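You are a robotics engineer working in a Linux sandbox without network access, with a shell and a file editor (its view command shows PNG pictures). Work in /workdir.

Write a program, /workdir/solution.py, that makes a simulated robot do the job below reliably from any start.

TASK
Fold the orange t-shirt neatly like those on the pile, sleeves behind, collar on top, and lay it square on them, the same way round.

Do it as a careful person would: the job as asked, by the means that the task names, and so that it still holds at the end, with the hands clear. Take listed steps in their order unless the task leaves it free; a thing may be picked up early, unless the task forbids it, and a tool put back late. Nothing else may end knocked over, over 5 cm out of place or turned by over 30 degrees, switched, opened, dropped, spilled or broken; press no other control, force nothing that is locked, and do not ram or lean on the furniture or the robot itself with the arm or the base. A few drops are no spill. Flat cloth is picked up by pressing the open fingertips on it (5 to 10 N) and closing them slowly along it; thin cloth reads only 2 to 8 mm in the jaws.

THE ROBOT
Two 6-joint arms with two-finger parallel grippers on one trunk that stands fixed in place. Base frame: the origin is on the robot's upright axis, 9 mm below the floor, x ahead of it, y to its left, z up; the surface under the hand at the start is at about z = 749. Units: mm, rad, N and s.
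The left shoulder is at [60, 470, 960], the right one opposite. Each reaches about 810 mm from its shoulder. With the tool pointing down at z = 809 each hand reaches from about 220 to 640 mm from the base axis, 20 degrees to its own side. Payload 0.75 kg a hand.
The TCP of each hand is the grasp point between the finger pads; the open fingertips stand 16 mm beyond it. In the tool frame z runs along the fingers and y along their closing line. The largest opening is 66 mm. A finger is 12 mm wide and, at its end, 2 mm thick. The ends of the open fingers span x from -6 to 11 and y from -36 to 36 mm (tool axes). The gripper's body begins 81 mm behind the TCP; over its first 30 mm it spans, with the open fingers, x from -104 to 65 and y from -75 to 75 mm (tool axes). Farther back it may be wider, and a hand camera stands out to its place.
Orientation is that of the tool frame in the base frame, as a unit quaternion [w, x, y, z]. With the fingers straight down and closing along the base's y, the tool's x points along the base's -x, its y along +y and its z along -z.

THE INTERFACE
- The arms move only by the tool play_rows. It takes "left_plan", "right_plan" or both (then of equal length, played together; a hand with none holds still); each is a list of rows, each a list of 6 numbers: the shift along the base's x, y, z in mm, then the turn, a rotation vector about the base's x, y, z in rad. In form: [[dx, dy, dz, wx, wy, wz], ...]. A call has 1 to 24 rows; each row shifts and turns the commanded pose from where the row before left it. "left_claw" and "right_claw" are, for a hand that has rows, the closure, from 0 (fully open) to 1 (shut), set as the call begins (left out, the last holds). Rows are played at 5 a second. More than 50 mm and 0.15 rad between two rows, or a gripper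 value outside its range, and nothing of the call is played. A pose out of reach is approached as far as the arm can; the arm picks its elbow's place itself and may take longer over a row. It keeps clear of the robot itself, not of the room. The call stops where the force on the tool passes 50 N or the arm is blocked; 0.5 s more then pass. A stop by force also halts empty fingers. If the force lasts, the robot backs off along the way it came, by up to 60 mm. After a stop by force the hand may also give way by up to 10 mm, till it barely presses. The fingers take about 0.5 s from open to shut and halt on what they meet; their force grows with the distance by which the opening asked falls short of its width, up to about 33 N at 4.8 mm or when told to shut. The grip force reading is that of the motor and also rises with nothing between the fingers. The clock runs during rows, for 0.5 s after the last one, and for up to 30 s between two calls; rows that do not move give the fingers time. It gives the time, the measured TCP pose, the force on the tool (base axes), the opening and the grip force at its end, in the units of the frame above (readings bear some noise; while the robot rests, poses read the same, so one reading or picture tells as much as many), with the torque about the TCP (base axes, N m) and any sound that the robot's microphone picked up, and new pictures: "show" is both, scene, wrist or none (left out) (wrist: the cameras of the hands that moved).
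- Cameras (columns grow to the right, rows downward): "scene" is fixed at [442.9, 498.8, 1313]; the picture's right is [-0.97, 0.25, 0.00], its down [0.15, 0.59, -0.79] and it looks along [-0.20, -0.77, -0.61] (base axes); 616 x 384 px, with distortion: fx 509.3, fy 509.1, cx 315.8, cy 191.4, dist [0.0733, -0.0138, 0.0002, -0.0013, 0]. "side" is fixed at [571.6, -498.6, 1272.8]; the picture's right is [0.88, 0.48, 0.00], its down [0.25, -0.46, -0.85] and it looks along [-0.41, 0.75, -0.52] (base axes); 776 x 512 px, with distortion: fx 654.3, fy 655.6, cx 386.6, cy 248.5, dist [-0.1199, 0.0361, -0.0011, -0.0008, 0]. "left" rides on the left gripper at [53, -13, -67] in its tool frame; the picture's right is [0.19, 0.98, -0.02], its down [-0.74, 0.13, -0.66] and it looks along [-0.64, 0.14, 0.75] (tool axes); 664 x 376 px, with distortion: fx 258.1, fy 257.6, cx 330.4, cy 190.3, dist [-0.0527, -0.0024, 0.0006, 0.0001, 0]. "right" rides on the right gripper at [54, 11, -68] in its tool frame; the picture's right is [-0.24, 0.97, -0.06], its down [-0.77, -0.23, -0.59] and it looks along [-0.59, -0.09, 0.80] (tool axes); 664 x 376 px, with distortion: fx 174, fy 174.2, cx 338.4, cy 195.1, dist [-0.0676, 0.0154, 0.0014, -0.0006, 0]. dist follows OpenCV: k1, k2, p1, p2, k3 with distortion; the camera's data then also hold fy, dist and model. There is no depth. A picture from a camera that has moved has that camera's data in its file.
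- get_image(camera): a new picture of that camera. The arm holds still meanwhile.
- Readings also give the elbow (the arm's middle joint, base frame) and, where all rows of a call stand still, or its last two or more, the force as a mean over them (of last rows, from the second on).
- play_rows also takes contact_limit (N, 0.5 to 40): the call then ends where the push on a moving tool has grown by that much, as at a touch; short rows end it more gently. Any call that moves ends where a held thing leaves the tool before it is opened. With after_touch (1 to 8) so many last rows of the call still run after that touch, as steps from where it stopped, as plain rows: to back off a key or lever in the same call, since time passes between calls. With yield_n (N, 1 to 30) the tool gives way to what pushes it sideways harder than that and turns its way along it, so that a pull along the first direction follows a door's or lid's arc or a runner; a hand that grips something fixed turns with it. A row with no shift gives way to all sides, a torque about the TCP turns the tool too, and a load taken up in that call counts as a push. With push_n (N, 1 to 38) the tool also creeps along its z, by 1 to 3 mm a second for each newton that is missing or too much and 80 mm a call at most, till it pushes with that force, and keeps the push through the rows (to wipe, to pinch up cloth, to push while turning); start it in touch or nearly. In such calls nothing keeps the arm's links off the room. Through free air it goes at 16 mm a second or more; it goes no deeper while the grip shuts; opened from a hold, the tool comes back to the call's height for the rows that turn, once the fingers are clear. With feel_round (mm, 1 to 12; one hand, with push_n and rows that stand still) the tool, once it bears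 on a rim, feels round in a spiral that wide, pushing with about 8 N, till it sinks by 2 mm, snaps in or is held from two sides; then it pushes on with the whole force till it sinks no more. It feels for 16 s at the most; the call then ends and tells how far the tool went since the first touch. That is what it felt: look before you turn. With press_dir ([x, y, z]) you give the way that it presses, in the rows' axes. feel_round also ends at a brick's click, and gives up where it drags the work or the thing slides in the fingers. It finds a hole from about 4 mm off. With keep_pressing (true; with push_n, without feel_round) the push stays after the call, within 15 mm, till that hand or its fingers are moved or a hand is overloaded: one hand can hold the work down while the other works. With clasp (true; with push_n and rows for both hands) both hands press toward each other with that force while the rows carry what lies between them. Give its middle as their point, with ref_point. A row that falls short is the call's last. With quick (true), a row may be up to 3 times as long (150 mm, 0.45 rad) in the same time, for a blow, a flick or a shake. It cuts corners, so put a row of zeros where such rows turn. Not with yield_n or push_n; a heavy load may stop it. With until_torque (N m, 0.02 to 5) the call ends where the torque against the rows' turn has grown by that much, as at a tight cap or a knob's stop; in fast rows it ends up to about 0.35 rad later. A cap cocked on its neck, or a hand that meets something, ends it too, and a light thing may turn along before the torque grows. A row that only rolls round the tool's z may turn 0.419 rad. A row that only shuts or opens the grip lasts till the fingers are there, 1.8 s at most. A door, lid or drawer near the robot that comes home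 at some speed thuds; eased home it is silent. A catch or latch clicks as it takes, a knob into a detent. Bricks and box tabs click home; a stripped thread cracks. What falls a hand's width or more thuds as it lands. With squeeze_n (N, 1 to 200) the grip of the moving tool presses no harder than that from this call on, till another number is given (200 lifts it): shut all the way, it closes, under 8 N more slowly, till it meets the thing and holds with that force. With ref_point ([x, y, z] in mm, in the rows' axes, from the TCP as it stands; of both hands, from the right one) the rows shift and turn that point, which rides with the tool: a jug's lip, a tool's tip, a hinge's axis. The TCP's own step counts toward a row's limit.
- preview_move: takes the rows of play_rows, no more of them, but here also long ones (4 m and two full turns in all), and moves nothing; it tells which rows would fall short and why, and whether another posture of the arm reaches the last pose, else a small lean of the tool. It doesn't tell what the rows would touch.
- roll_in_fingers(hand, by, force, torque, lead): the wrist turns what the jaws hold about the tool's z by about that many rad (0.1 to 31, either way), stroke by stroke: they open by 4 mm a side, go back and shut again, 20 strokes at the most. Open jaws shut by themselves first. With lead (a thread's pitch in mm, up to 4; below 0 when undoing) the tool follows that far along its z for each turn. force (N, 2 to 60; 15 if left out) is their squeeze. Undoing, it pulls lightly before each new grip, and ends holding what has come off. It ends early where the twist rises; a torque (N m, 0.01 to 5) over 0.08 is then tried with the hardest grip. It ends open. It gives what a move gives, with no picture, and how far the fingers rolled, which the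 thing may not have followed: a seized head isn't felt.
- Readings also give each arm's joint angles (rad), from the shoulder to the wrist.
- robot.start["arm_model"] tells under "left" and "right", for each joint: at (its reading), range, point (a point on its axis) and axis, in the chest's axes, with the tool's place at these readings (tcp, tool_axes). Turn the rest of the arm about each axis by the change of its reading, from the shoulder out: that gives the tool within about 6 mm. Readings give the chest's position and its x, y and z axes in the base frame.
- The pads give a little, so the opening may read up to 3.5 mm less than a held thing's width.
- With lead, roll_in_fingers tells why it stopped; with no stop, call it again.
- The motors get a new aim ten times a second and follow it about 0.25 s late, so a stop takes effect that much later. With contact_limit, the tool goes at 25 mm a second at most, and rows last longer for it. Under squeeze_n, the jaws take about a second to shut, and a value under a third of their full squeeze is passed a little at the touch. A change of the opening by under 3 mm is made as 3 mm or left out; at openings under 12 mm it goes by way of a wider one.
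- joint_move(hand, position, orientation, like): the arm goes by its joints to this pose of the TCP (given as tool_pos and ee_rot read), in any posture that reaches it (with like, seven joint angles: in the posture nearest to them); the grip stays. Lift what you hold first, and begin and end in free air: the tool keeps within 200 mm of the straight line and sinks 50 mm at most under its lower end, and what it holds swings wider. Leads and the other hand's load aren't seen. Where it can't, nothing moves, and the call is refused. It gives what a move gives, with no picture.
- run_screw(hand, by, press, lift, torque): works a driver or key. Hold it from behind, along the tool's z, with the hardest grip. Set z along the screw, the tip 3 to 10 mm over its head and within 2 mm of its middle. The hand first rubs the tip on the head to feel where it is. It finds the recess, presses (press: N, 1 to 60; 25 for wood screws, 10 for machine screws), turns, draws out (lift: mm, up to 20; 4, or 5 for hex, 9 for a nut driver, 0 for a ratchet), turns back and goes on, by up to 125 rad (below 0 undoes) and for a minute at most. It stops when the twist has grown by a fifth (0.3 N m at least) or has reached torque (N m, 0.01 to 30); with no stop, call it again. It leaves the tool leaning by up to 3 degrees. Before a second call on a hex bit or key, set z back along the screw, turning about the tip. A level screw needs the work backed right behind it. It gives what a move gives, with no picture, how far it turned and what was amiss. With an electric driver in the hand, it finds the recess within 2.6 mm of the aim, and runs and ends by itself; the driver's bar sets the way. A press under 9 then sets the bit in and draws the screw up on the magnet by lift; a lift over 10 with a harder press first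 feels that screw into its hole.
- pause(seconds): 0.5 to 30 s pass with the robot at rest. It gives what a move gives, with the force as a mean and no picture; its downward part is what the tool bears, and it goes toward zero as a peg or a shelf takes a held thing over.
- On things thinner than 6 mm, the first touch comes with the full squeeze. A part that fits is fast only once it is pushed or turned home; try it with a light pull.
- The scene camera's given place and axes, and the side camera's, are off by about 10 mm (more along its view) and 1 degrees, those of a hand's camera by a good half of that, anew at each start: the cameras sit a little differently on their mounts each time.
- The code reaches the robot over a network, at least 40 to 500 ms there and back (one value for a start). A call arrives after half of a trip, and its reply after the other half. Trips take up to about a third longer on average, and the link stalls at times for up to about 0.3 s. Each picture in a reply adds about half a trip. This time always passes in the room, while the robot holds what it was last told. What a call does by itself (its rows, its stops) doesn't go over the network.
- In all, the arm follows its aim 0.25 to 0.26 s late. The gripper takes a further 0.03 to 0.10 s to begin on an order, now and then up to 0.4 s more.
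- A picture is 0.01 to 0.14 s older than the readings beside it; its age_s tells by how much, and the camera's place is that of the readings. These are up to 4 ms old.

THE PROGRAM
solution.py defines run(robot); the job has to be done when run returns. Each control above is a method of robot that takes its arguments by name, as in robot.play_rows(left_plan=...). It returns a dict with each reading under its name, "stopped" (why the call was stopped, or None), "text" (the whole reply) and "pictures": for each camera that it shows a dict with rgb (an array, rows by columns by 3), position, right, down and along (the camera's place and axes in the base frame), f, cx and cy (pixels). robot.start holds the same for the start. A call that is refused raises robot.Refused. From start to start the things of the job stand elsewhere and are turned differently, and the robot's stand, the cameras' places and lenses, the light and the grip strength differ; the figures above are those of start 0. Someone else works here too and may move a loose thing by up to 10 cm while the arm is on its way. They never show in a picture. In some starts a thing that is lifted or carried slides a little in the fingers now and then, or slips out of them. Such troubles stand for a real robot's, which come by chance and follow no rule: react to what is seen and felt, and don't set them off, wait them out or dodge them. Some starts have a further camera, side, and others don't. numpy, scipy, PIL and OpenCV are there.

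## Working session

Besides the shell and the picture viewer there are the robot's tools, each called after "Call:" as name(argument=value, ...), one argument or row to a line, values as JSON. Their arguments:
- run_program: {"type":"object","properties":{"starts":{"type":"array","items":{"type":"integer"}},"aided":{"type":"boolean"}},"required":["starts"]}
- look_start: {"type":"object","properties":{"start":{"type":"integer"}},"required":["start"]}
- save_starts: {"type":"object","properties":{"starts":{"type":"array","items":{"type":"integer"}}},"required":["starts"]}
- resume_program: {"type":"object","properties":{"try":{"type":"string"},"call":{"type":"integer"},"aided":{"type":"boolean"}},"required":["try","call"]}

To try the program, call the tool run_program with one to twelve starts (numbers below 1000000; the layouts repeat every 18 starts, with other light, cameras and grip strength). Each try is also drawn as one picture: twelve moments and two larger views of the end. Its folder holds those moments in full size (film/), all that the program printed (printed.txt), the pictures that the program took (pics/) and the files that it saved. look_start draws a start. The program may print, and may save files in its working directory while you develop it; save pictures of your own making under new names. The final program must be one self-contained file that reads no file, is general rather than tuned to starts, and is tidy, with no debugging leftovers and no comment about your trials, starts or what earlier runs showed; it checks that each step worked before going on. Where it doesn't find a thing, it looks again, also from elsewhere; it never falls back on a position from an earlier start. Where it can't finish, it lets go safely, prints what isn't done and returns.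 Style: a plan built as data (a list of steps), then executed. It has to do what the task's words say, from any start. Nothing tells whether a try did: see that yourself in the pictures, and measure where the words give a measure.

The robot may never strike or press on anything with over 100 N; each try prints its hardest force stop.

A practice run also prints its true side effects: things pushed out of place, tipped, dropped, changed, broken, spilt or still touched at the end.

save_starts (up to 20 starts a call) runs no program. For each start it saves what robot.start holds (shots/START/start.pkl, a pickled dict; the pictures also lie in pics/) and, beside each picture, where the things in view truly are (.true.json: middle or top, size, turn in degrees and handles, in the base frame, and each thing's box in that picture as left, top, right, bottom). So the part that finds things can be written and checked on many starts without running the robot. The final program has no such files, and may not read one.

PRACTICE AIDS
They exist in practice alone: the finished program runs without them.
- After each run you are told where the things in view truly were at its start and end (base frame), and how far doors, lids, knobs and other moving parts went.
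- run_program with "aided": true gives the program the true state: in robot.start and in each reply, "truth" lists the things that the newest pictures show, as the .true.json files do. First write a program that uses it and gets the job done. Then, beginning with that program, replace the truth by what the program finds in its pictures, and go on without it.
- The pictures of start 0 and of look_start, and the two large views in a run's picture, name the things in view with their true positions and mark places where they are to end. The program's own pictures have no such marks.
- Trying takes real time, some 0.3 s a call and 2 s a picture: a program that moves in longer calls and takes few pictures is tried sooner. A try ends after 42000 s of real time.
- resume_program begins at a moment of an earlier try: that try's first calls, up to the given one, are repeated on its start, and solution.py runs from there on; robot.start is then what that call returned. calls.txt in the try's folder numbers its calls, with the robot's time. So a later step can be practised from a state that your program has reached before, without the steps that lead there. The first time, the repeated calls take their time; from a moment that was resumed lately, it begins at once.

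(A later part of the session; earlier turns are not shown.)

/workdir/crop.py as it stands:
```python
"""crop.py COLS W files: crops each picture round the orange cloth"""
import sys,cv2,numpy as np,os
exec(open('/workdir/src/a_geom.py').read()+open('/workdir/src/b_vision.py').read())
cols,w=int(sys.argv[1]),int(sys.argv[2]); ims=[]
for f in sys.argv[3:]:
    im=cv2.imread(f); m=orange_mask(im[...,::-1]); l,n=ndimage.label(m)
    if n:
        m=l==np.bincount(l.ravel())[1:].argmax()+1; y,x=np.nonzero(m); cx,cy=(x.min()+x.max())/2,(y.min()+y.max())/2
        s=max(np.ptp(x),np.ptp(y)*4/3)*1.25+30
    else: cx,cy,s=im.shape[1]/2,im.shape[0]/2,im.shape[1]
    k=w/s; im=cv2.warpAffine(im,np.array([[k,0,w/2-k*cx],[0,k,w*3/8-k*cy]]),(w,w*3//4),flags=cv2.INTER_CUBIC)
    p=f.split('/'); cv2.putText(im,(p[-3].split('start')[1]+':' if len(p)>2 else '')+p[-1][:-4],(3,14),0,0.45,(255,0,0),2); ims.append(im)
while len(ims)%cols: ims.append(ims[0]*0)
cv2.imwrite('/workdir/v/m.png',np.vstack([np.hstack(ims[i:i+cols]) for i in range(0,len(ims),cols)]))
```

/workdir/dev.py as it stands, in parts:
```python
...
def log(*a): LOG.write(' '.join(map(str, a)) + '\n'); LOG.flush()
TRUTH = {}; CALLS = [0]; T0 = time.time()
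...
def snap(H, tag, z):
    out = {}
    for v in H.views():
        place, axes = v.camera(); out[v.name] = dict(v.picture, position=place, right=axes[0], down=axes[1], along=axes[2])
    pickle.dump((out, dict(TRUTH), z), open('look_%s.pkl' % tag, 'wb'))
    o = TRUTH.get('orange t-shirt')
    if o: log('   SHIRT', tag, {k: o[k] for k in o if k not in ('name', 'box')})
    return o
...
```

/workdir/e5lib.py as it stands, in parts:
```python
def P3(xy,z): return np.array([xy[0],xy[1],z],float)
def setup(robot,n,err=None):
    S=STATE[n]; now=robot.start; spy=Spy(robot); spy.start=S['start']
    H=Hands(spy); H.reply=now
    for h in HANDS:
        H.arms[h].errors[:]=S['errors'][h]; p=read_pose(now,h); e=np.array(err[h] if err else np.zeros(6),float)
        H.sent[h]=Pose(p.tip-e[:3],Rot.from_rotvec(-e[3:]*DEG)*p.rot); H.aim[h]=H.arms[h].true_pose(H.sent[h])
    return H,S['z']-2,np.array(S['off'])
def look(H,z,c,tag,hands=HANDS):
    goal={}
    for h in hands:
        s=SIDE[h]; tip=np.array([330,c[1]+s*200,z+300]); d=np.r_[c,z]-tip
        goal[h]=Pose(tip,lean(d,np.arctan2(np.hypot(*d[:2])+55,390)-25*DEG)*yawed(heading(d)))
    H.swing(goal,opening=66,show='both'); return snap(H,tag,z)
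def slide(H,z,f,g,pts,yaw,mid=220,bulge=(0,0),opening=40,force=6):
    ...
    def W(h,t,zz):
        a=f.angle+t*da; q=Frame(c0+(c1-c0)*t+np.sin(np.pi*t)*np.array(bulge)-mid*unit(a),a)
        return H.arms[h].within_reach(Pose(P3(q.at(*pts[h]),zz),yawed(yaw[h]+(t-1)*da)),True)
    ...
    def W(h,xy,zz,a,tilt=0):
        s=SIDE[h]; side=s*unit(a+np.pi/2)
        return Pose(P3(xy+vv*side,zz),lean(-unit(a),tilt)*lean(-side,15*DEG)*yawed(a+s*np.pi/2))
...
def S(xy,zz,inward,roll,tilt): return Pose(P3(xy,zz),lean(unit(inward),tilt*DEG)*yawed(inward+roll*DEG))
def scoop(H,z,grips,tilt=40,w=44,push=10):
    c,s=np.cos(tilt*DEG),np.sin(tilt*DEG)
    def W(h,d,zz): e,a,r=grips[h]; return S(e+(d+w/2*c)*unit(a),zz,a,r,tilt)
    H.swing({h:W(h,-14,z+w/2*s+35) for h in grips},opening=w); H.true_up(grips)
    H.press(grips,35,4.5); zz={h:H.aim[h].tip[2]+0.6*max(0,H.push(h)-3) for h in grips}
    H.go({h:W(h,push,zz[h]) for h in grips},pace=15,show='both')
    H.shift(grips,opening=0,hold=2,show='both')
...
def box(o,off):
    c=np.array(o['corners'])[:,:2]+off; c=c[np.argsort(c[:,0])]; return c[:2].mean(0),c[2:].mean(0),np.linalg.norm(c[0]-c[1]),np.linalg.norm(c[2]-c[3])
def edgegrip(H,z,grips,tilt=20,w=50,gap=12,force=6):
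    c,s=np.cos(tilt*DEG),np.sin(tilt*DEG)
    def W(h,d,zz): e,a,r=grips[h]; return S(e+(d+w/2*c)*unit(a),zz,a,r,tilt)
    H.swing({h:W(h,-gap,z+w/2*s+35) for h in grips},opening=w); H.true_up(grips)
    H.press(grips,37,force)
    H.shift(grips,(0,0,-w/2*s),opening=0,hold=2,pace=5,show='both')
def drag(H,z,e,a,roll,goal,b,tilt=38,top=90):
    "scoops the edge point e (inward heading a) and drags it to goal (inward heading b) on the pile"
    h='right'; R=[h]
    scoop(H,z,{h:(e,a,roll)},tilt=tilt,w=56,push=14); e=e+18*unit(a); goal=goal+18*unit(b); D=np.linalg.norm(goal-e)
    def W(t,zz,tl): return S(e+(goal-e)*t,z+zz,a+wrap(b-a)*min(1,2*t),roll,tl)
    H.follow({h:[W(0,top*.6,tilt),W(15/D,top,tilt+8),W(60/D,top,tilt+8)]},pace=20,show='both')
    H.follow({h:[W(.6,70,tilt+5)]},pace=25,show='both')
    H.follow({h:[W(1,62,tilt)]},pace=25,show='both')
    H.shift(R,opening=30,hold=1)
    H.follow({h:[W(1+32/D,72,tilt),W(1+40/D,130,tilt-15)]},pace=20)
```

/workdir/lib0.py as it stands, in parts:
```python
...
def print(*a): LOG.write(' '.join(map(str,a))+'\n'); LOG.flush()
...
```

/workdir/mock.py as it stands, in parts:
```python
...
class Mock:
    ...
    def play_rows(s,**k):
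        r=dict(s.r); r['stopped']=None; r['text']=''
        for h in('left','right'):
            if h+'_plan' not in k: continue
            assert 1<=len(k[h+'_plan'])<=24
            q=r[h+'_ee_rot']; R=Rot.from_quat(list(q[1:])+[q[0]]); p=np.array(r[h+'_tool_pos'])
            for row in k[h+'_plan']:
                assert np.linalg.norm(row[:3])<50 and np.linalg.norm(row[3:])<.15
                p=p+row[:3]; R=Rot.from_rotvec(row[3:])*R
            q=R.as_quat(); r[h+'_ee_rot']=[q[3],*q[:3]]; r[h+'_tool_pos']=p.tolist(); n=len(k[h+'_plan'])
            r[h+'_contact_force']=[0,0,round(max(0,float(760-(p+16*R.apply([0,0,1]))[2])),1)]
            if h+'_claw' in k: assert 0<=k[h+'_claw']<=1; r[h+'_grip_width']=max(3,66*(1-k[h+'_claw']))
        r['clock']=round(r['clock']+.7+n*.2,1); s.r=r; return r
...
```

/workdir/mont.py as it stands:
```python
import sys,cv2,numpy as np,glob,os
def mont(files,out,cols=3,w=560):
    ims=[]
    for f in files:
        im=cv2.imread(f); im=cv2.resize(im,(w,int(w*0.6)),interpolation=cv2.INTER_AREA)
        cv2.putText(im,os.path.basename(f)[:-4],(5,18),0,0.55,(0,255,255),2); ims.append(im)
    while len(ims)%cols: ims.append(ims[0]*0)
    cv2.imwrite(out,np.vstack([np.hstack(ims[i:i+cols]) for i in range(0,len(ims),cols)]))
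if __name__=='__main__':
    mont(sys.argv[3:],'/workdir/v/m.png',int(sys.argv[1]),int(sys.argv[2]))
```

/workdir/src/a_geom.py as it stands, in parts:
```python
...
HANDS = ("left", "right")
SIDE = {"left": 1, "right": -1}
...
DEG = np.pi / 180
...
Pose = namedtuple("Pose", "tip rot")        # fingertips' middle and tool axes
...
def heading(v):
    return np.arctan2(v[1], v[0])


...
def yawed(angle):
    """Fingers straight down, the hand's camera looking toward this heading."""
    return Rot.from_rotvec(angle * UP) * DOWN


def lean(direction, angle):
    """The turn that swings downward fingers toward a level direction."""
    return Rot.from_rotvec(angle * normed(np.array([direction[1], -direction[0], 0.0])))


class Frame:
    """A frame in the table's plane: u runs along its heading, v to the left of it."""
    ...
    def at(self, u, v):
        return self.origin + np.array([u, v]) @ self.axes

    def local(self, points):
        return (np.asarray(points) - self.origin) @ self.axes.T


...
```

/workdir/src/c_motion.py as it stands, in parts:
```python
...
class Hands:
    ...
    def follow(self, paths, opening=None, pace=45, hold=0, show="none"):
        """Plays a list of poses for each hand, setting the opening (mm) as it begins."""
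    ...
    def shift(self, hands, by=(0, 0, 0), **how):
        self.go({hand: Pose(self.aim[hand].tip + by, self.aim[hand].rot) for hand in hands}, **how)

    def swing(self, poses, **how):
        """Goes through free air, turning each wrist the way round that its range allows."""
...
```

View /workdir/v/m.png

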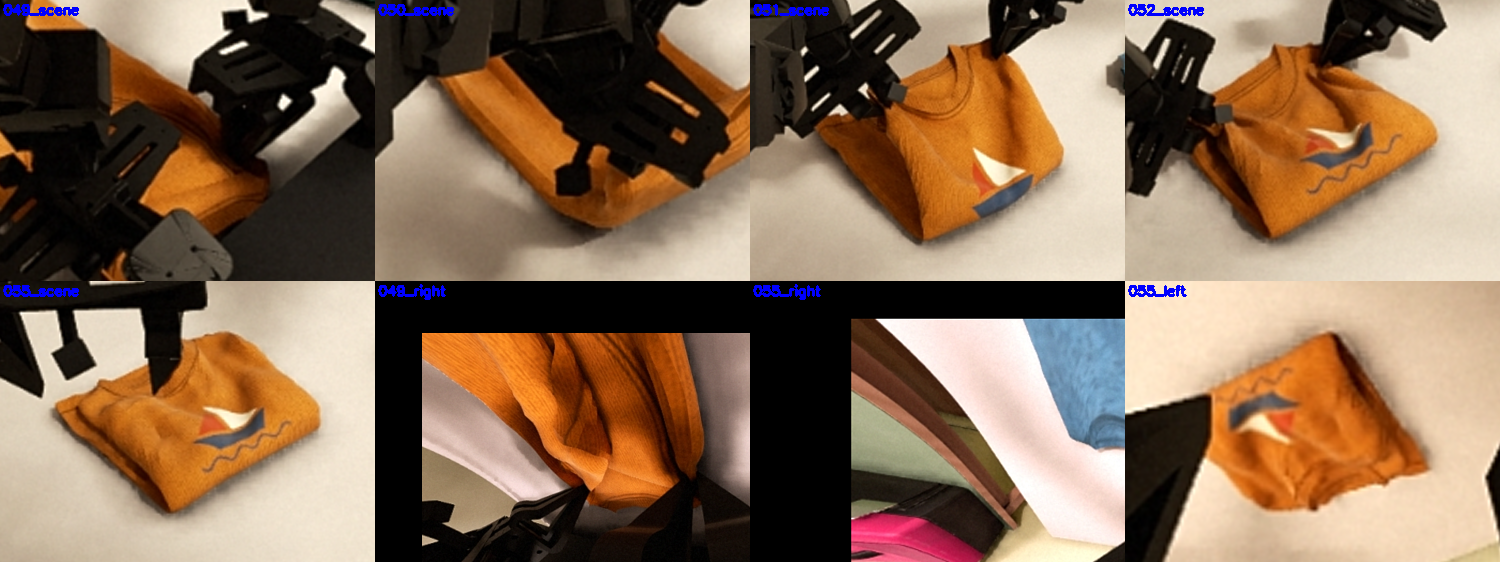

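```bash
cd /workdir && grep 'swing<look' runs/009_start2/log.txt; ls runs/009_start2/pics | tail -8; cat runs/009_start2/pics/055_right.json | tr -d '\n ' | cut -c1-500; echo; tail -10 runs/009_start2/calls.txt | tr '\n' ';'; python mont.py 3 500 runs/009_start2/pics/055_right.png runs/006_start2/pics/036_right.png runs/009_start2/film/11*.png
```

```text
9 swing<look<run l t 89.8 aim [ 330.  200. 1031.] err [ 1.5 -0.1 -2.6] rot [-0.7  1.1  0.5] z [ 21. -20. -96.] q [ 1. 70.  2.] Fz 0.8 w 65.9   153
9 swing<look<run r t 89.8 aim [ 330. -200. 1031.] err [-0.  -1.9 -6.3] rot [-0.5  2.1 -0.9] z [ 21.  20. -96.] q [ 2. 73. -1.] Fz -2.7 w 65.9   153
052_scene.json
052_scene.png
055_left.json
055_left.png
055_right.json
055_right.png
055_scene.json
055_scene.png
{"position":[270.6,-250.3,1090.3],"right":[-0.4848,0.8747,-0.0042],"down":[0.5958,0.3337,0.7305],"along":[0.6404,0.3516,-0.6829],"f":162.3,"cx":331.3,"cy":189.3,"fy":162.0,"dist":[-0.0905,0.0112,-0.0017,0.0007,0],"model":"radial","age_s":0.045}

32 67.7 s play_rows;33 71.4 s play_rows;34 72.6 s play_rows;35 73.8 s play_rows;36 77.9 s play_rows;37 80.9 s play_rows;38 83.1 s play_rows;39 85.2 s play_rows;40 86.8 s play_rows;41 89.8 s play_rows;
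```

View /workdir/v/m.png

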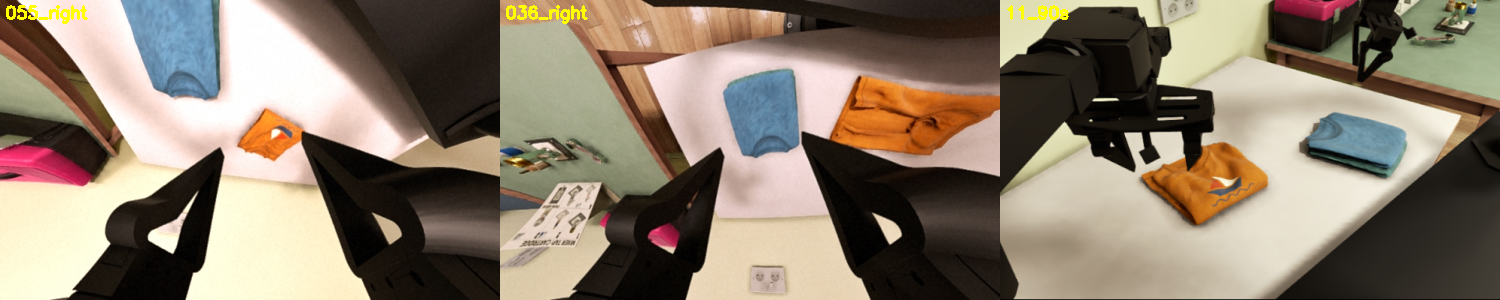

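```bash
cd /workdir && cat > errs.py <<'E'
import re,sys
def errs(run):
    out={}
    for l in open(f'/workdir/runs/{run}/log.txt'):
        m=re.search(r' ([lr]) t .*err \[(.*?)\] rot \[(.*?)\]',l)
        if m and (len(sys.argv)<3 or int(l.split()[0])<=int(sys.argv[2])): out[{'l':'left','r':'right'}[m[1]]]=[float(x) for g in m.groups()[1:] for x in g.split()]
    return out
print('ERR=%r'%errs(sys.argv[1]))
E
sed -i 's/m=orange_mask(im\[...,::-1\]);/m=orange_mask(im[...,::-1])\&(im[...,2]>2.6*im[...,0].astype(float));/' crop.py
cat > e10.py <<'E'
def run(robot):
    H,z,off=setup(robot,2,ERR); pile=Frame((283,-399),19*DEG); R=['right']
    H.swing({'left':Pose(np.array([300,300,z+330]),lean((0.3,-1),.3)*yawed(-1.3))})
    f=Frame(np.array([437,0])+off,-2*DEG)
    g=Frame(pile.at(255,0),pile.angle) if MODE=='end' else Frame(pile.at(25,215),pile.angle)
    slide(H,z,f,g,{'right':(70,-20)},{'right':pile.angle+20*DEG},mid=110,opening=66)
    H.swing({'right':Pose(P3(g.at(30,-30),z+240),yawed(g.angle))},opening=66,show='both'); o=snap(H,'slid',z)
    c=np.array(o['corners'])[:,:2]+off; log('corners in goal',g.local(c).round().tolist())
    m=g.local(c).mean(0); g=Frame(g.at(m[0]-104,m[1]),g.angle)
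    if MODE=='end': 
        g2=Frame(g.at(45,0),g.angle); slide(H,z,g,g2,{'right':(50,0)},{'right':pile.angle},mid=110,opening=66); g=g2
        drag(H,z,g.at(-5,0),g.angle,-90,pile.at(3,0),pile.angle,tilt=25)
    else: drag(H,z,g.at(95,-95),g.angle+np.pi/2,-90,pile.at(105,-95),pile.angle+np.pi/2,tilt=25)
    H.swing({'right':Pose(P3(pile.at(40,0),z+260),yawed(pile.angle))},opening=66,show='both'); snap(H,'end',z)
E
mk() { (cat src/a_geom.py src/b_vision.py src/c_motion.py dev.py state2.py e5lib.py; python errs.py 009_start2; echo "MODE='$1'"; cat e10.py) > solution.py; python mock.py; grep RISK /tmp/mock/log.txt | head; }; mk side; cp solution.py /tmp/side.py; echo; mk end
```

```text
   RISK right [327. -12. 821.] [-43.  39. 171.] True
   RISK right [ 303. -392.  793.] [147.   1. -59.] True
   RISK right [ 303. -392.  793.] [147.   1. -59.] True
   RISK right [ 301. -424.  803.] [64.  6. 14.] True
```

```bash
cd /workdir && python - <<'E'
s=open('/workdir/e5lib.py').read()
s=s.replace("tilt=38,top=90):","tilt=38,top=90,tilt2=38):").replace("W(.6,70,tilt+5)","W(.6,70,tilt2+5)").replace("W(1,62,tilt)","W(1,62,tilt2)").replace("W(1+32/D,72,tilt),W(1+40/D,130,tilt-15)","W(1+32/D,72,tilt2),W(1+40/D,130,tilt2-15)")
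open('/workdir/e5lib.py','w').write(s)
E
sed -i 's/pile.at(3,0),pile.angle,tilt=25)/pile.at(3,0),pile.angle,tilt=25,tilt2=8)/' e10.py
(cat src/a_geom.py src/b_vision.py src/c_motion.py dev.py state2.py e5lib.py; python errs.py 009_start2; echo "MODE='end'"; cat e10.py) > solution.py
```

```text
(no output)
```

Call:
resume_program(
  try="009_start2",
  call=41,
  aided=true,
)

```text
start 2: the program ran to its end; ended at 133 s after 20 calls; force stops 0; side effects: kid pile hangs over the edge; picture: runs/010_start2/film.png
truly, at the start (base frame, mm): orange t-shirt middle [434.0, 71.0, 735.0], its own corners (two of the hem, then the upper outer ends) [[217.0, -114.0, 735.0], [190.0, 218.0, 735.0], [528.0, 331.0, 736.0], [569.0, -172.0, 736.0]], the middle of its top edge [636.0, 87.0, 734.0], 100% lying open; folded blue kids t-shirt middle [395.0, -358.0, 763.0]
truly, at the end (base frame, mm): orange t-shirt middle [359.0, -361.0, 768.0], its own corners (two of the hem, then the upper outer ends) [[440.0, -273.0, 746.0], [466.0, -354.0, 747.0], [364.0, -361.0, 756.0], [329.0, -351.0, 788.0]], the middle of its top edge [441.0, -333.0, 738.0], 26% lying open; folded blue kids t-shirt middle [238.0, -422.0, 752.0]; folded teal kids t-shirt middle [263.0, -406.0, 737.0]
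truly, parts that move: socket switch turns from -7 (shut) to 7 (open) degrees: -7 at the start, -7 to -7 on the way, -7 at the end; second socket switch turns from -7 (shut) to 7 (open) degrees: 7 at the start, 7 to 7 on the way, 7 at the end
```

```bash
cd /workdir && sed -i "s/^MODE='end'/MODE='side'/" solution.py
```

```text
(no output)
```

Call:
resume_program(
  try="009_start2",
  call=41,
  aided=true,
)

```text
start 2: the program ran to its end; ended at 120 s after 18 calls; force stops 0; side effects: none; picture: runs/011_start2/film.png
truly, at the start (base frame, mm): orange t-shirt middle [434.0, 71.0, 735.0], its own corners (two of the hem, then the upper outer ends) [[217.0, -114.0, 735.0], [190.0, 218.0, 735.0], [528.0, 331.0, 736.0], [569.0, -172.0, 736.0]], the middle of its top edge [636.0, 87.0, 734.0], 100% lying open; folded blue kids t-shirt middle [395.0, -358.0, 763.0]
truly, at the end (base frame, mm): orange t-shirt middle [374.0, -359.0, 768.0], its own corners (two of the hem, then the upper outer ends) [[469.0, -277.0, 751.0], [457.0, -330.0, 778.0], [399.0, -364.0, 773.0], [341.0, -348.0, 753.0]], the middle of its top edge [472.0, -333.0, 789.0], 26% lying open; folded blue kids t-shirt middle [417.0, -442.0, 762.0]; folded teal kids t-shirt middle [409.0, -437.0, 742.0]
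```

```bash
cd /workdir; for r in 010 011; do ./lg runs/${r}_start2/log.txt 200 | grep -e SHIRT -e corners -e 'shift<scoop' -e short -e 'slide ' -e ' drag'; done; python crop.py 5 300 $(for r in 010 011; do ls runs/${r}_start2/pics/*_scene.png | tail -7; ls runs/${r}_start2/pics/*_right.png | tail -7 | sed -n '1p;3p;7p'; done)
```

```text
2 swing<slide r aim [505 -25 791] err [1.2 -10.3 -7.3] z [25 8 -96] q [-7 69 29] Fz 0.8 w 65.9
3 press<slide r aim [505 -25 733] err [3.8 2.2 9 ] z [25 8 -96] q [-8 62 31] Fz 11.3 w 65.9
4 slide r aim [597 -312 733] err [-4.2 23.8 7.5] z [0 0 -100] q [3 71 -24] Fz 9.1 w 65.9
5 shift<slide r aim [597 -312 803] err [-11.9 5.9 -20.2] z [0 0 -100] q [2 78 -24] Fz -2.4 w 65.9
 SHIRT slid {'centre': [599,-269,745],'corners': [[543,-385,736],[742,-319,741],[674,-132,737],[480,-208,745]],'top_z': 769,'own_corners': [[690,-181,743],[715,-269,750],[609,-271,738],[564,-255,752]]
corners in goal [[-7,-74],[203,-76],[199,123],[-9,114]]
7 swing<slide r aim [557 -281 791] err [-0.8 -4.2 0.5] z [0 0 -100] q [2 72 -1] Fz 2.1 w 65.9
8 press<slide r aim [557 -281 733] err [1 -0.7 7 ] z [0 0 -100] q [2 65 -1] Fz 7.9 w 65.9
9 slide r aim [600 -267 733] err [-0.2 0.7 6 ] z [0 0 -100] q [1 77 -0] Fz 10.5 w 65.9
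10 shift<slide r aim [600 -267 803] err [-6.7 -2.4 -21.8] z [0 0 -100] q [1 85 -0] Fz -2.2 w 65.9
14 shift<scoop r aim [585 -272 744] err [-2.5 -1.8 -2.2] z [40 14 -91] q [-1 26 92] Fz 2.5 w 8.1
15 drag r aim [510 -303 821] err [0.6 1.7 -9.3] z [51 18 -84] q [-6 12 97] Fz -3.6 w 8.1
16 drag r aim [408 -347 801] err [0.9 4.5 -1.9] z [21 7 -97] q [0 30 89] Fz -3.3 w 8.1
17 drag r aim [303 -392 793] err [3.2 4.4 2.1] z [13 5 -99] q [2 28 86] Fz -2.4 w 8.1
19 drag r aim [266 -408 861] err [-4.3 1.5 -0.7] z [-12 -4 -99] q [1 61 86] Fz -3.4 w 30.0
 SHIRT end {'centre': [359,-361,768],'corners': [[338,-465,785],[494,-405,742],[421,-223,737],[240,-318,779]],'top_z': 814,'own_corners': [[440,-273,746],[466,-354,747],[364,-361,756],[329,-351,788]],
2 swing<slide r aim [505 -25 791] err [0.7 -9.9 -6.7] z [25 8 -96] q [-6 69 29] Fz 0.6 w 65.9
3 press<slide r aim [505 -25 733] err [3.9 1.7 9 ] z [25 8 -96] q [-8 62 31] Fz 11.8 w 65.9
4 slide r aim [309 -184 733] err [9.8 10.8 9.5] z [0 0 -100] q [1 40 8] Fz 9.0 w 65.9
5 shift<slide r aim [309 -184 803] err [-5.2 -1.5 -7 ] z [0 0 -100] q [1 51 8] Fz -2.6 w 65.9
 SHIRT slid {'centre': [327,-150,746],'corners': [[264,-262,737],[467,-210,743],[413,-20,737],[213,-80,744]],'top_z': 770,'own_corners': [[426,-70,743],[444,-158,749],[337,-154,738],[293,-133,752]],'l
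corners in goal [[-1,-81],[208,-98],[219,99],[10,107]]
12 shift<scoop r aim [347 -201 746] err [-0.1 -3.4 1.5] z [-14 40 -91] q [44 42 -27] Fz 2.5 w 7.0
13 drag r aim [369 -280 821] err [2.4 2.5 -3 ] z [-18 51 -84] q [43 59 -36] Fz -2.9 w 6.7
14 drag r aim [386 -351 801] err [-1.7 2.3 1.4] z [-22 64 -73] q [46 70 -52] Fz 1.5 w 6.7
15 drag r aim [407 -438 793] err [-1.2 5.8 2.3] z [-20 58 -79] q [36 73 -54] Fz 1.7 w 6.7
17 drag r aim [417 -476 861] err [3.5 1.4 -3.5] z [-13 37 -92] q [23 74 -43] Fz -1.7 w 29.6
 SHIRT end {'centre': [374,-359,768],'corners': [[319,-465,796],[483,-436,789],[451,-228,747],[260,-309,741]],'top_z': 815,'own_corners': [[469,-277,751],[457,-330,778],[399,-364,773],[341,-348,753]],
```

View /workdir/v/m.png

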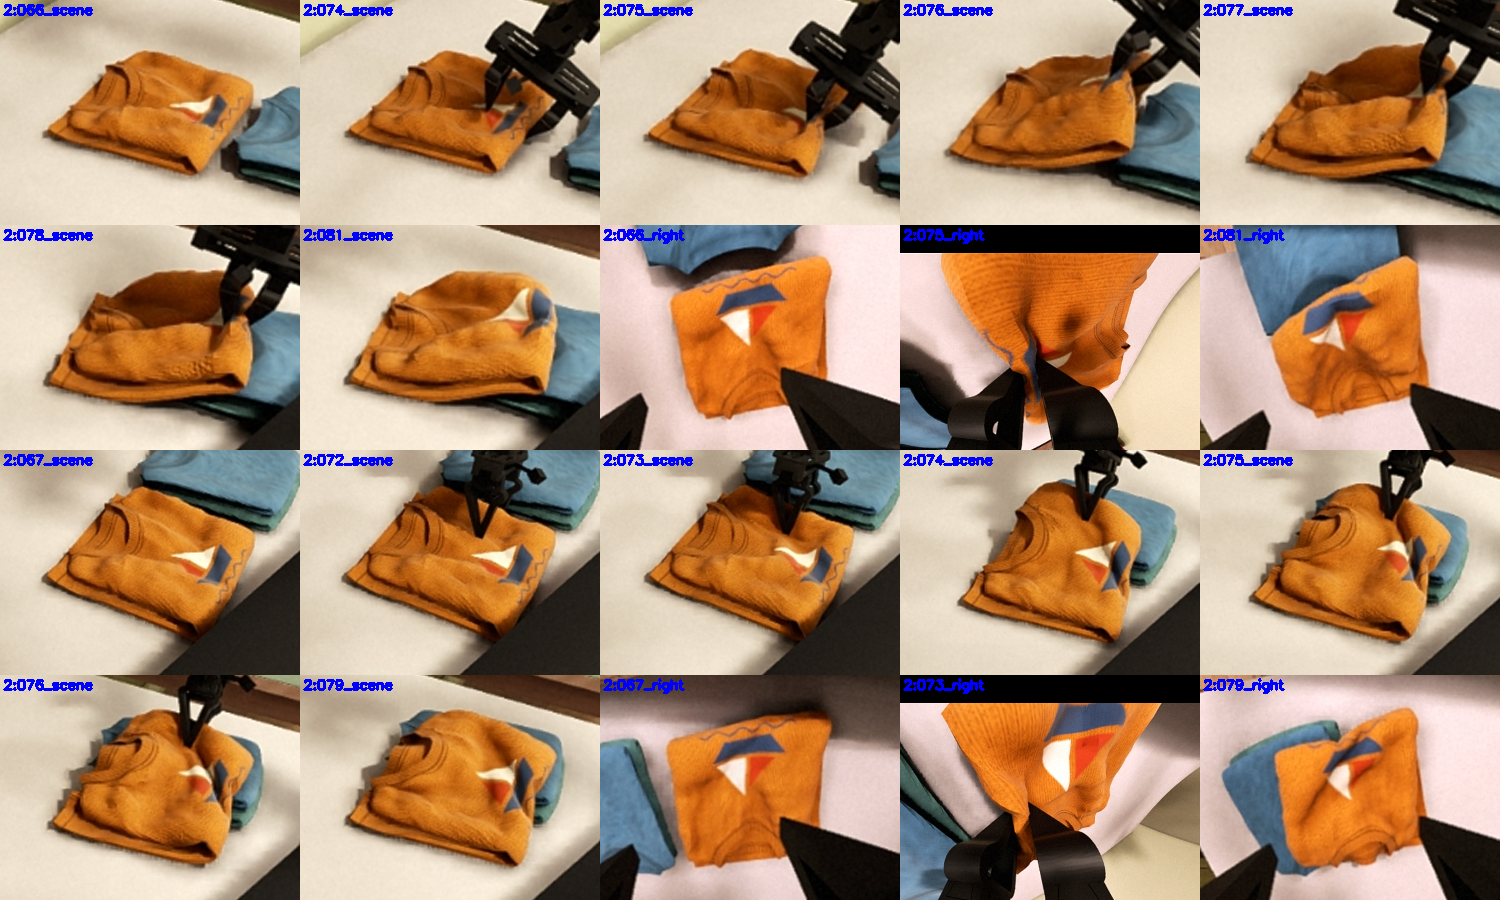

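```bash
cd /workdir && cat > e12.py <<'E'
def run(robot):
    H,z,off=setup(robot,2,ERR); pile=Frame((283,-399),19*DEG); h='right'; R=[h]
    H.swing({'left':Pose(np.array([250,330,z+330]),lean((0.3,-1),.3)*yawed(-1.2))})
    f=Frame(np.array([432,0])+off,-2*DEG)
    scoop(H,z,{h:(f.at(0,0),f.angle,90)},tilt=30,w=56,push=14)
    def W(f,u,dz,t): return S(f.at(u,0),z+dz,f.angle,90,t)
    H.follow({h:[W(f,30,22,20)]},pace=20)
    g=Frame((340,-60),0)
    t=MODE
    H.follow({h:[W(g,20,25,t),W(g,25,80,t),W(g,45,150,t)]},pace=30,show='both')
    H.follow({h:[W(g,70,230,t),S((400,-130),z+275,0,90,t)]},pace=30,show='both'); snap(H,'hang',z)
    H.follow({h:[W(pile,225,275,t),W(pile,225,235,t)]},pace=25,show='both'); snap(H,'over',z)
    H.follow({h:[W(pile,150,205,0),W(pile,90,160,0)]},pace=25,show='both')
    H.follow({h:[W(pile,45,105,5),W(pile,20,62,8)]},pace=25,show='both')
    H.shift(R,opening=36,hold=1)
    H.follow({h:[W(pile,-5,75,5),W(pile,-10,130,0)]},pace=20)
    H.swing({'right':Pose(P3(pile.at(40,0),z+260),yawed(pile.angle))},opening=66,show='both'); snap(H,'end',z)
E
(cat src/a_geom.py src/b_vision.py src/c_motion.py dev.py state2.py e5lib.py; python errs.py 009_start2; echo "MODE=-15"; cat e12.py) > solution.py; python mock.py; grep RISK /tmp/mock/log.txt | head
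```

```text
(no output)
```

Call:
resume_program(
  try="009_start2",
  call=41,
  aided=true,
)

```text
start 2: the program ran to its end; ended at 118 s after 14 calls; force stops 0; side effects: none; picture: runs/012_start2/film.png
truly, at the start (base frame, mm): orange t-shirt middle [434.0, 71.0, 735.0], its own corners (two of the hem, then the upper outer ends) [[217.0, -114.0, 735.0], [190.0, 218.0, 735.0], [528.0, 331.0, 736.0], [569.0, -172.0, 736.0]], the middle of its top edge [636.0, 87.0, 734.0], 100% lying open; folded blue kids t-shirt middle [395.0, -358.0, 763.0]
truly, at the end (base frame, mm): orange t-shirt middle [363.0, -364.0, 793.0], its own corners (two of the hem, then the upper outer ends) [[380.0, -281.0, 775.0], [470.0, -391.0, 787.0], [378.0, -347.0, 794.0], [330.0, -342.0, 810.0]], the middle of its top edge [447.0, -352.0, 799.0], 24% lying open; folded blue kids t-shirt middle [395.0, -358.0, 762.0]; folded teal kids t-shirt middle [387.0, -355.0, 743.0]
```

```bash
cd /workdir && sed -i "s/^MODE=-15/MODE=15/" solution.py
```

```text
(no output)
```

Call:
resume_program(
  try="009_start2",
  call=41,
  aided=true,
)

```text
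start 2: the program ran to its end; ended at 116 s after 14 calls; force stops 0; side effects: none; picture: runs/013_start2/film.png
truly, at the start (base frame, mm): orange t-shirt middle [434.0, 71.0, 735.0], its own corners (two of the hem, then the upper outer ends) [[217.0, -114.0, 735.0], [190.0, 218.0, 735.0], [528.0, 331.0, 736.0], [569.0, -172.0, 736.0]], the middle of its top edge [636.0, 87.0, 734.0], 100% lying open; folded blue kids t-shirt middle [395.0, -358.0, 763.0]
truly, at the end (base frame, mm): orange t-shirt middle [366.0, -366.0, 793.0], its own corners (two of the hem, then the upper outer ends) [[426.0, -259.0, 786.0], [427.0, -313.0, 774.0], [375.0, -345.0, 800.0], [330.0, -343.0, 807.0]], the middle of its top edge [448.0, -320.0, 810.0], 24% lying open; folded blue kids t-shirt middle [395.0, -358.0, 762.0]; folded teal kids t-shirt middle [387.0, -355.0, 742.0]
```

```bash
cd /workdir; for r in 012 013; do ./lg runs/${r}_start2/log.txt 200 | grep -e SHIRT -e corners -e 'shift<scoop' -e short; done; python crop.py 5 300 $(for r in 012 013; do ls runs/${r}_start2/pics/*_scene.png | tail -7; ls runs/${r}_start2/pics/*_right.png | tail -7 | sed -n '1p;4p;7p'; done)
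```

```text
5 shift<scoop r aim [469 -4 749] err [-4.1 2.4 -4.8] z [50 -2 -87] q [-31 57 -16] Fz 1.7 w 4.1
 SHIRT hang {'centre': [396,-129,908],'corners': [[410,-213,996],[466,-93,831],[404,-34,980],[339,-158,782]],'top_z': 1018,'own_corners': [[356,-81,752],[387,-152,777],[386,-120,903],[413,-107,937]],'
 SHIRT over {'centre': [487,-326,880],'corners': [[463,-403,819],[551,-381,943],[479,-238,942],[401,-266,777]],'top_z': 989,'own_corners': [[401,-266,777],[488,-351,775],[468,-321,877],[498,-303,907]]
 SHIRT end {'centre': [363,-364,793],'corners': [[472,-434,786],[451,-272,783],[264,-301,785],[299,-461,777]],'top_z': 824,'own_corners': [[380,-281,775],[470,-391,787],[378,-347,794],[330,-342,810]],
5 shift<scoop r aim [469 -4 748] err [-3.9 3.2 -4.9] z [50 -2 -87] q [-31 57 -16] Fz 1.2 w 4.1
 SHIRT hang {'centre': [396,-123,912],'corners': [[434,-203,840],[460,-56,844],[353,-51,984],[332,-179,983]],'top_z': 1021,'own_corners': [[409,-90,774],[376,-169,764],[425,-117,911],[421,-96,947]],'l
 SHIRT over {'centre': [484,-324,884],'corners': [[444,-396,956],[540,-387,808],[520,-242,813],[423,-273,956]],'top_z': 993,'own_corners': [[478,-272,774],[429,-312,775],[510,-310,883],[501,-291,917]]
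 SHIRT end {'centre': [366,-366,793],'corners': [[313,-469,776],[474,-415,788],[393,-243,781],[269,-358,799]],'top_z': 826,'own_corners': [[426,-259,786],[427,-313,774],[375,-345,800],[330,-343,807]],
```

View /workdir/v/m.png

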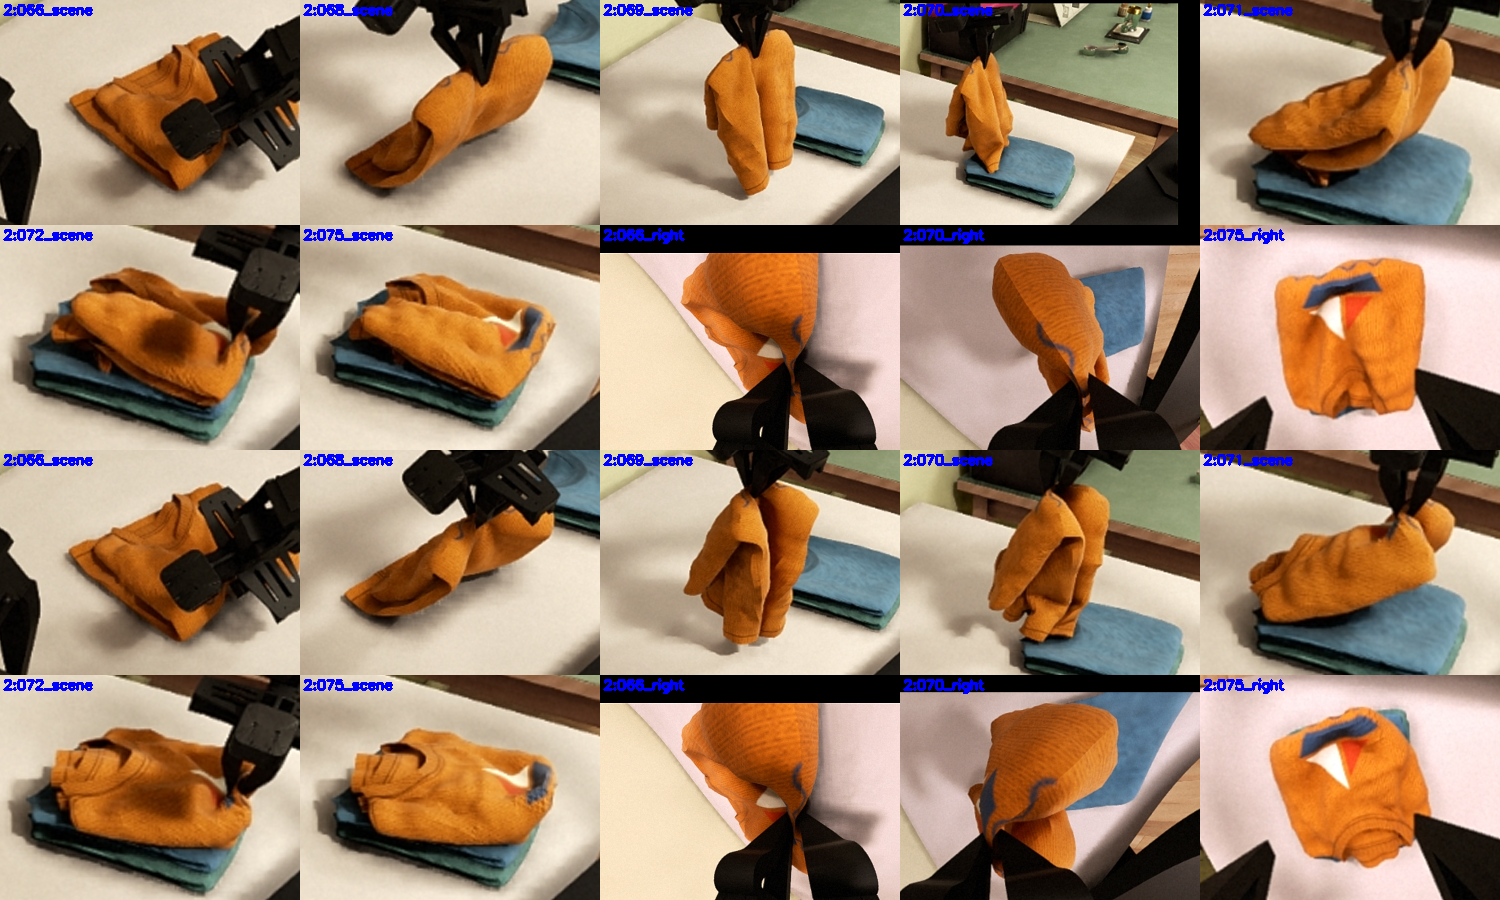

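```bash
cd /workdir && cat > e14.py <<'E'
def centre(name): return np.array([o for n,o in TRUTH.items() if name in n][0]['centre'][:2])
def run(robot):
    H,z,off=setup(robot,2,ERR); pile=Frame((283,-399),19*DEG); c0=pile.local(centre('blue kids'))
    f=Frame(np.array([432,0])+off,-2*DEG); g=Frame((495,10),0)
    H.swing({'right':Pose(P3(pile.at(40,0),z+260),yawed(pile.angle))})
    slide(H,z,f,g,{'left':(70,0)},{'left':0},mid=110,opening=66)
    H.swing({'left':Pose(np.array([300,260,z+300]),lean((0.3,-1),.2)*yawed(-1.2))})
    p=Frame((240,-10),0)
    slide(H,z+38,pile,p,{'right':(110,0)},{'right':0},mid=110,opening=66,force=5)
    o=look(H,z,(470,0),'near'); near,far,wn,wf=box(o,off); f=Frame(near-[5,0],heading(far-near))
    p=Frame(centre('blue kids')-c0,0); log('pile',p.origin,centre('teal'),'packet',f.origin,f.angle/DEG,wn)
    edgegrip(H,z,{h:(f.at(20,SIDE[h]*wn/2),f.angle-SIDE[h]*75*DEG,-SIDE[h]*90) for h in HANDS},tilt=26,w=58,gap=10)
    def W(h,f,u,dz,roll,tilt,v=80):
        s=SIDE[h]; return S(f.at(u,s*v),z+dz,f.angle-s*75*DEG,-s*roll,tilt)
    H.follow({h:[W(h,f,24,60,80,26),W(h,f,30,160,50,26)] for h in HANDS},pace=30,show='both')
    H.follow({h:[W(h,f,30,245,30,26),W(h,p,240,250,30,26)] for h in HANDS},pace=30,show='both'); snap(H,'hang',z)
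    H.follow({h:[W(h,p,190,245,35,24),W(h,p,130,215,45,22)] for h in HANDS},pace=25,show='both')
    H.follow({h:[W(h,p,75,160,60,18),W(h,p,40,105,80,16),W(h,p,24,56,90,15)] for h in HANDS},pace=25,show='both')
    H.shift(HANDS,opening=24,hold=1)
    H.follow({h:[W(h,p,24,68,90,15,112),W(h,p,24,130,90,15,135)] for h in HANDS},pace=25)
    look(H,z+40,(350,0),'laid'); log(centre('blue kids'),centre('teal'))
    slide(H,z+58,p,pile,{'right':(110,0)},{'right':pile.angle},mid=110,opening=66,force=5)
    H.swing({'right':Pose(P3(pile.at(40,0),z+260),yawed(pile.angle))},opening=66,show='both'); snap(H,'end',z)
E
(cat src/a_geom.py src/b_vision.py src/c_motion.py dev.py state2.py e5lib.py; python errs.py 009_start2; cat e14.py) > solution.py; sed -i 's/float(760-/float(770-/' mock.py; python mock.py 2>&1 | tail -1; grep RISK /tmp/mock/log.txt | head
```

```text
IndexError: list index out of range
```

```bash
cd /workdir && sed -i "s/S=STATE\[n\]; now=robot.start;/S=STATE[n]; TRUTH.update(S['truth']); now=robot.start;/" e5lib.py; (cat src/a_geom.py src/b_vision.py src/c_motion.py dev.py state2.py e5lib.py; python errs.py 009_start2; cat e14.py) > solution.py; python mock.py 2>&1 | tail -1; grep RISK /tmp/mock/log.txt | head
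```

```text
   RISK left [209. 202. 778.] [-115.    7. -143.] True
   RISK left [209. 202. 741.] [-154.   14. -103.] True
   RISK right [233. -99. 741.] [ 78.   8. 175.] True
   RISK left [209. 202. 747.] [-151.   12. -106.] True
   RISK right [233. -99. 747.] [  72.    9. -178.] True
   RISK left [209. 202. 753.] [-148.   11. -110.] True
   RISK right [233. -99. 753.] [  65.    9. -172.] True
   RISK left [209. 202. 759.] [-143.   10. -114.] True
   RISK right [233. -99. 759.] [  59.    9. -166.] True
   RISK left [209. 202. 765.] [-137.    9. -120.] True
```

Call:
resume_program(
  try="009_start2",
  call=41,
  aided=true,
)

```text
start 2: the program crashed; ended at 148 s after 34 calls; force stops 0; side effects: kid pile was pushed out of place; kid tee is still touched; picture: runs/014_start2/film.png
truly, at the start (base frame, mm): orange t-shirt middle [434.0, 71.0, 735.0], its own corners (two of the hem, then the upper outer ends) [[217.0, -114.0, 735.0], [190.0, 218.0, 735.0], [528.0, 331.0, 736.0], [569.0, -172.0, 736.0]], the middle of its top edge [636.0, 87.0, 734.0], 100% lying open; folded blue kids t-shirt middle [395.0, -358.0, 763.0]
truly, at the end (base frame, mm): orange t-shirt middle [316.0, -48.0, 781.0], its own corners (two of the hem, then the upper outer ends) [[404.0, 85.0, 741.0], [414.0, -145.0, 778.0], [365.0, -92.0, 775.0], [316.0, 1.0, 789.0]], the middle of its top edge [408.0, -58.0, 781.0], 28% lying open; folded blue kids t-shirt middle [372.0, -42.0, 761.0]; folded teal kids t-shirt middle [355.0, -40.0, 742.0]
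Traceback (most recent call last):
  File "solution.py", line 601, in run
    slide(H,z+58,p,pile,{'right':(110,0)},{'right':pile.angle},mid=110,opening=66,force=5)
    ~~~~~^^^^^^^^^^^^^^^^^^^^^^^^^^^^^^^^^^^^^^^^^^^^^^^^^^^^^^^^^^^^^^^^^^^^^^^^^^^^^^^^^
  File "solution.py", line 503, in slide
    H.press(pts,58,force); zz={h:H.aim[h].tip[2] for h in pts}
    ~~~~~~~^^^^^^^^^^^^^^
  File "solution.py", line 429, in press
    raise Failed("the fingers found no surface to press on")
<run_path>.Failed: the fingers found no surface to press on
```

```bash
cd /workdir; for r in 014; do ./lg runs/${r}_start2/log.txt 280 | grep -e SHIRT -e pile -e 'shift<edge' -e short -e '^\[' -e 'press<slide' -e ' slide'; done; python crop.py 4 375 $(for r in 014; do ls runs/${r}_start2/pics/*_scene.png | tail -8; ls runs/${r}_start2/pics/*_right.png | tail -8 | sed -n '2p;7p;8p';  ls runs/${r}_start2/pics/*_left.png | tail -1; done)
```

```text
3 press<slide l aim [500 -5 733] err [3 -0.1 8.5] z [48 -2 -88] q [-30 55 68] Fz 12.2 w 65.9
4 press<slide l aim [500 -5 738] err [3.1 -0.2 3.6] z [48 -2 -88] q [-30 55 68] Fz 9.3 w 65.9
5 slide l aim [565 10 738] err [-12 -17.5 6.1] z [67 -6 -74] q [-48 44 80] Fz 11.3 w 65.9
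9 press<slide r aim [387 -363 771] err [3.4 0.3 4.8] z [0 0 -100] q [2 43 -4] Fz 2.9 w 65.9
10 press<slide r aim [387 -363 769] err [3.2 0.5 4.3] z [0 0 -100] q [2 43 -3] Fz 2.5 w 65.9
11 press<slide r aim [387 -363 767] err [3.4 0.4 4.9] z [0 0 -100] q [2 43 -3] Fz 3.0 w 65.9
12 press<slide r aim [387 -363 765] err [3.4 0.4 4.6] z [0 0 -100] q [2 42 -3] Fz 2.5 w 65.9
13 press<slide r aim [387 -363 763] err [4 0.7 5.4] z [0 0 -100] q [2 42 -3] Fz 3.6 w 65.9
14 slide r aim [350 -10 763] err [4.4 -6.9 -3.4] z [0 0 -100] q [0 69 55] Fz 2.6 w 65.9
 SHIRT near {'centre': [578,-8,746],'corners': [[678,-121,741],[704,81,748],[500,100,746],[476,-73,745]],'top_z': 769,'own_corners': [[697,26,743],[680,-64,749],[585,-15,738],[556,19,751]],'lies_open': 0.29,'neck': [679,-27,741]}
pile [241.8 -41.3] [355 -40] packet [481.5 10.7] -9.37075891479687 174.6568063374571
19 shift<edgegrip l aim [517 78 729] err [3.8 -5.5 10.1] z [4 -44 -90] q [29 47 -158] Fz 9.5 w 6.3
19 shift<edgegrip r aim [494 -64 729] err [7.2 4.4 10.9] z [18 40 -90] q [24 35 -137] Fz 12.4 w 5.5
 SHIRT hang {'centre': [489,-44,899],'corners': [[517,-174,852],[553,53,848],[476,84,789],[453,-146,789]],'top_z': 989,'own_corners': [[507,70,781],[496,-133,785],[491,-84,841],[494,8,896]],'lies_open': 0.13,'neck': [511,-51,822]}
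 SHIRT laid {'centre': [316,-48,782],'corners': [[410,-151,768],[412,79,747],[236,47,783],[245,-135,778]],'top_z': 816,'own_corners': [[403,85,741],[414,-146,777],[365,-92,775],[315,1,791]],'lies_open': 0.28,'neck': [408,-58,780]}
[372 -42] [355 -40]
28 press<slide r aim [352 -41 791] err [3.6 2.2 0.3] z [0 0 -100] q [1 69 53] Fz 2.3 w 65.9
29 press<slide r aim [352 -41 789] err [3.1 2 0.9] z [0 0 -100] q [1 68 53] Fz 1.6 w 65.9
30 press<slide r aim [352 -41 786] err [3 2 1.1] z [0 0 -100] q [1 68 53] Fz 1.4 w 65.9
31 press<slide r aim [352 -41 783] err [3.1 1.8 2.4] z [0 0 -100] q [1 67 53] Fz 1.8 w 65.9
32 press<slide r aim [352 -41 780] err [2.7 2 2 ] z [0 0 -100] q [1 67 53] Fz 2.0 w 65.9
33 press<slide r aim [352 -41 778] err [2.9 2.3 1.9] z [0 0 -100] q [1 67 53] Fz 2.5 w 65.9
34 press<slide r aim [352 -41 776] err [2.8 1.7 1.7] z [0 0 -100] q [1 67 53] Fz 2.1 w 65.9
```

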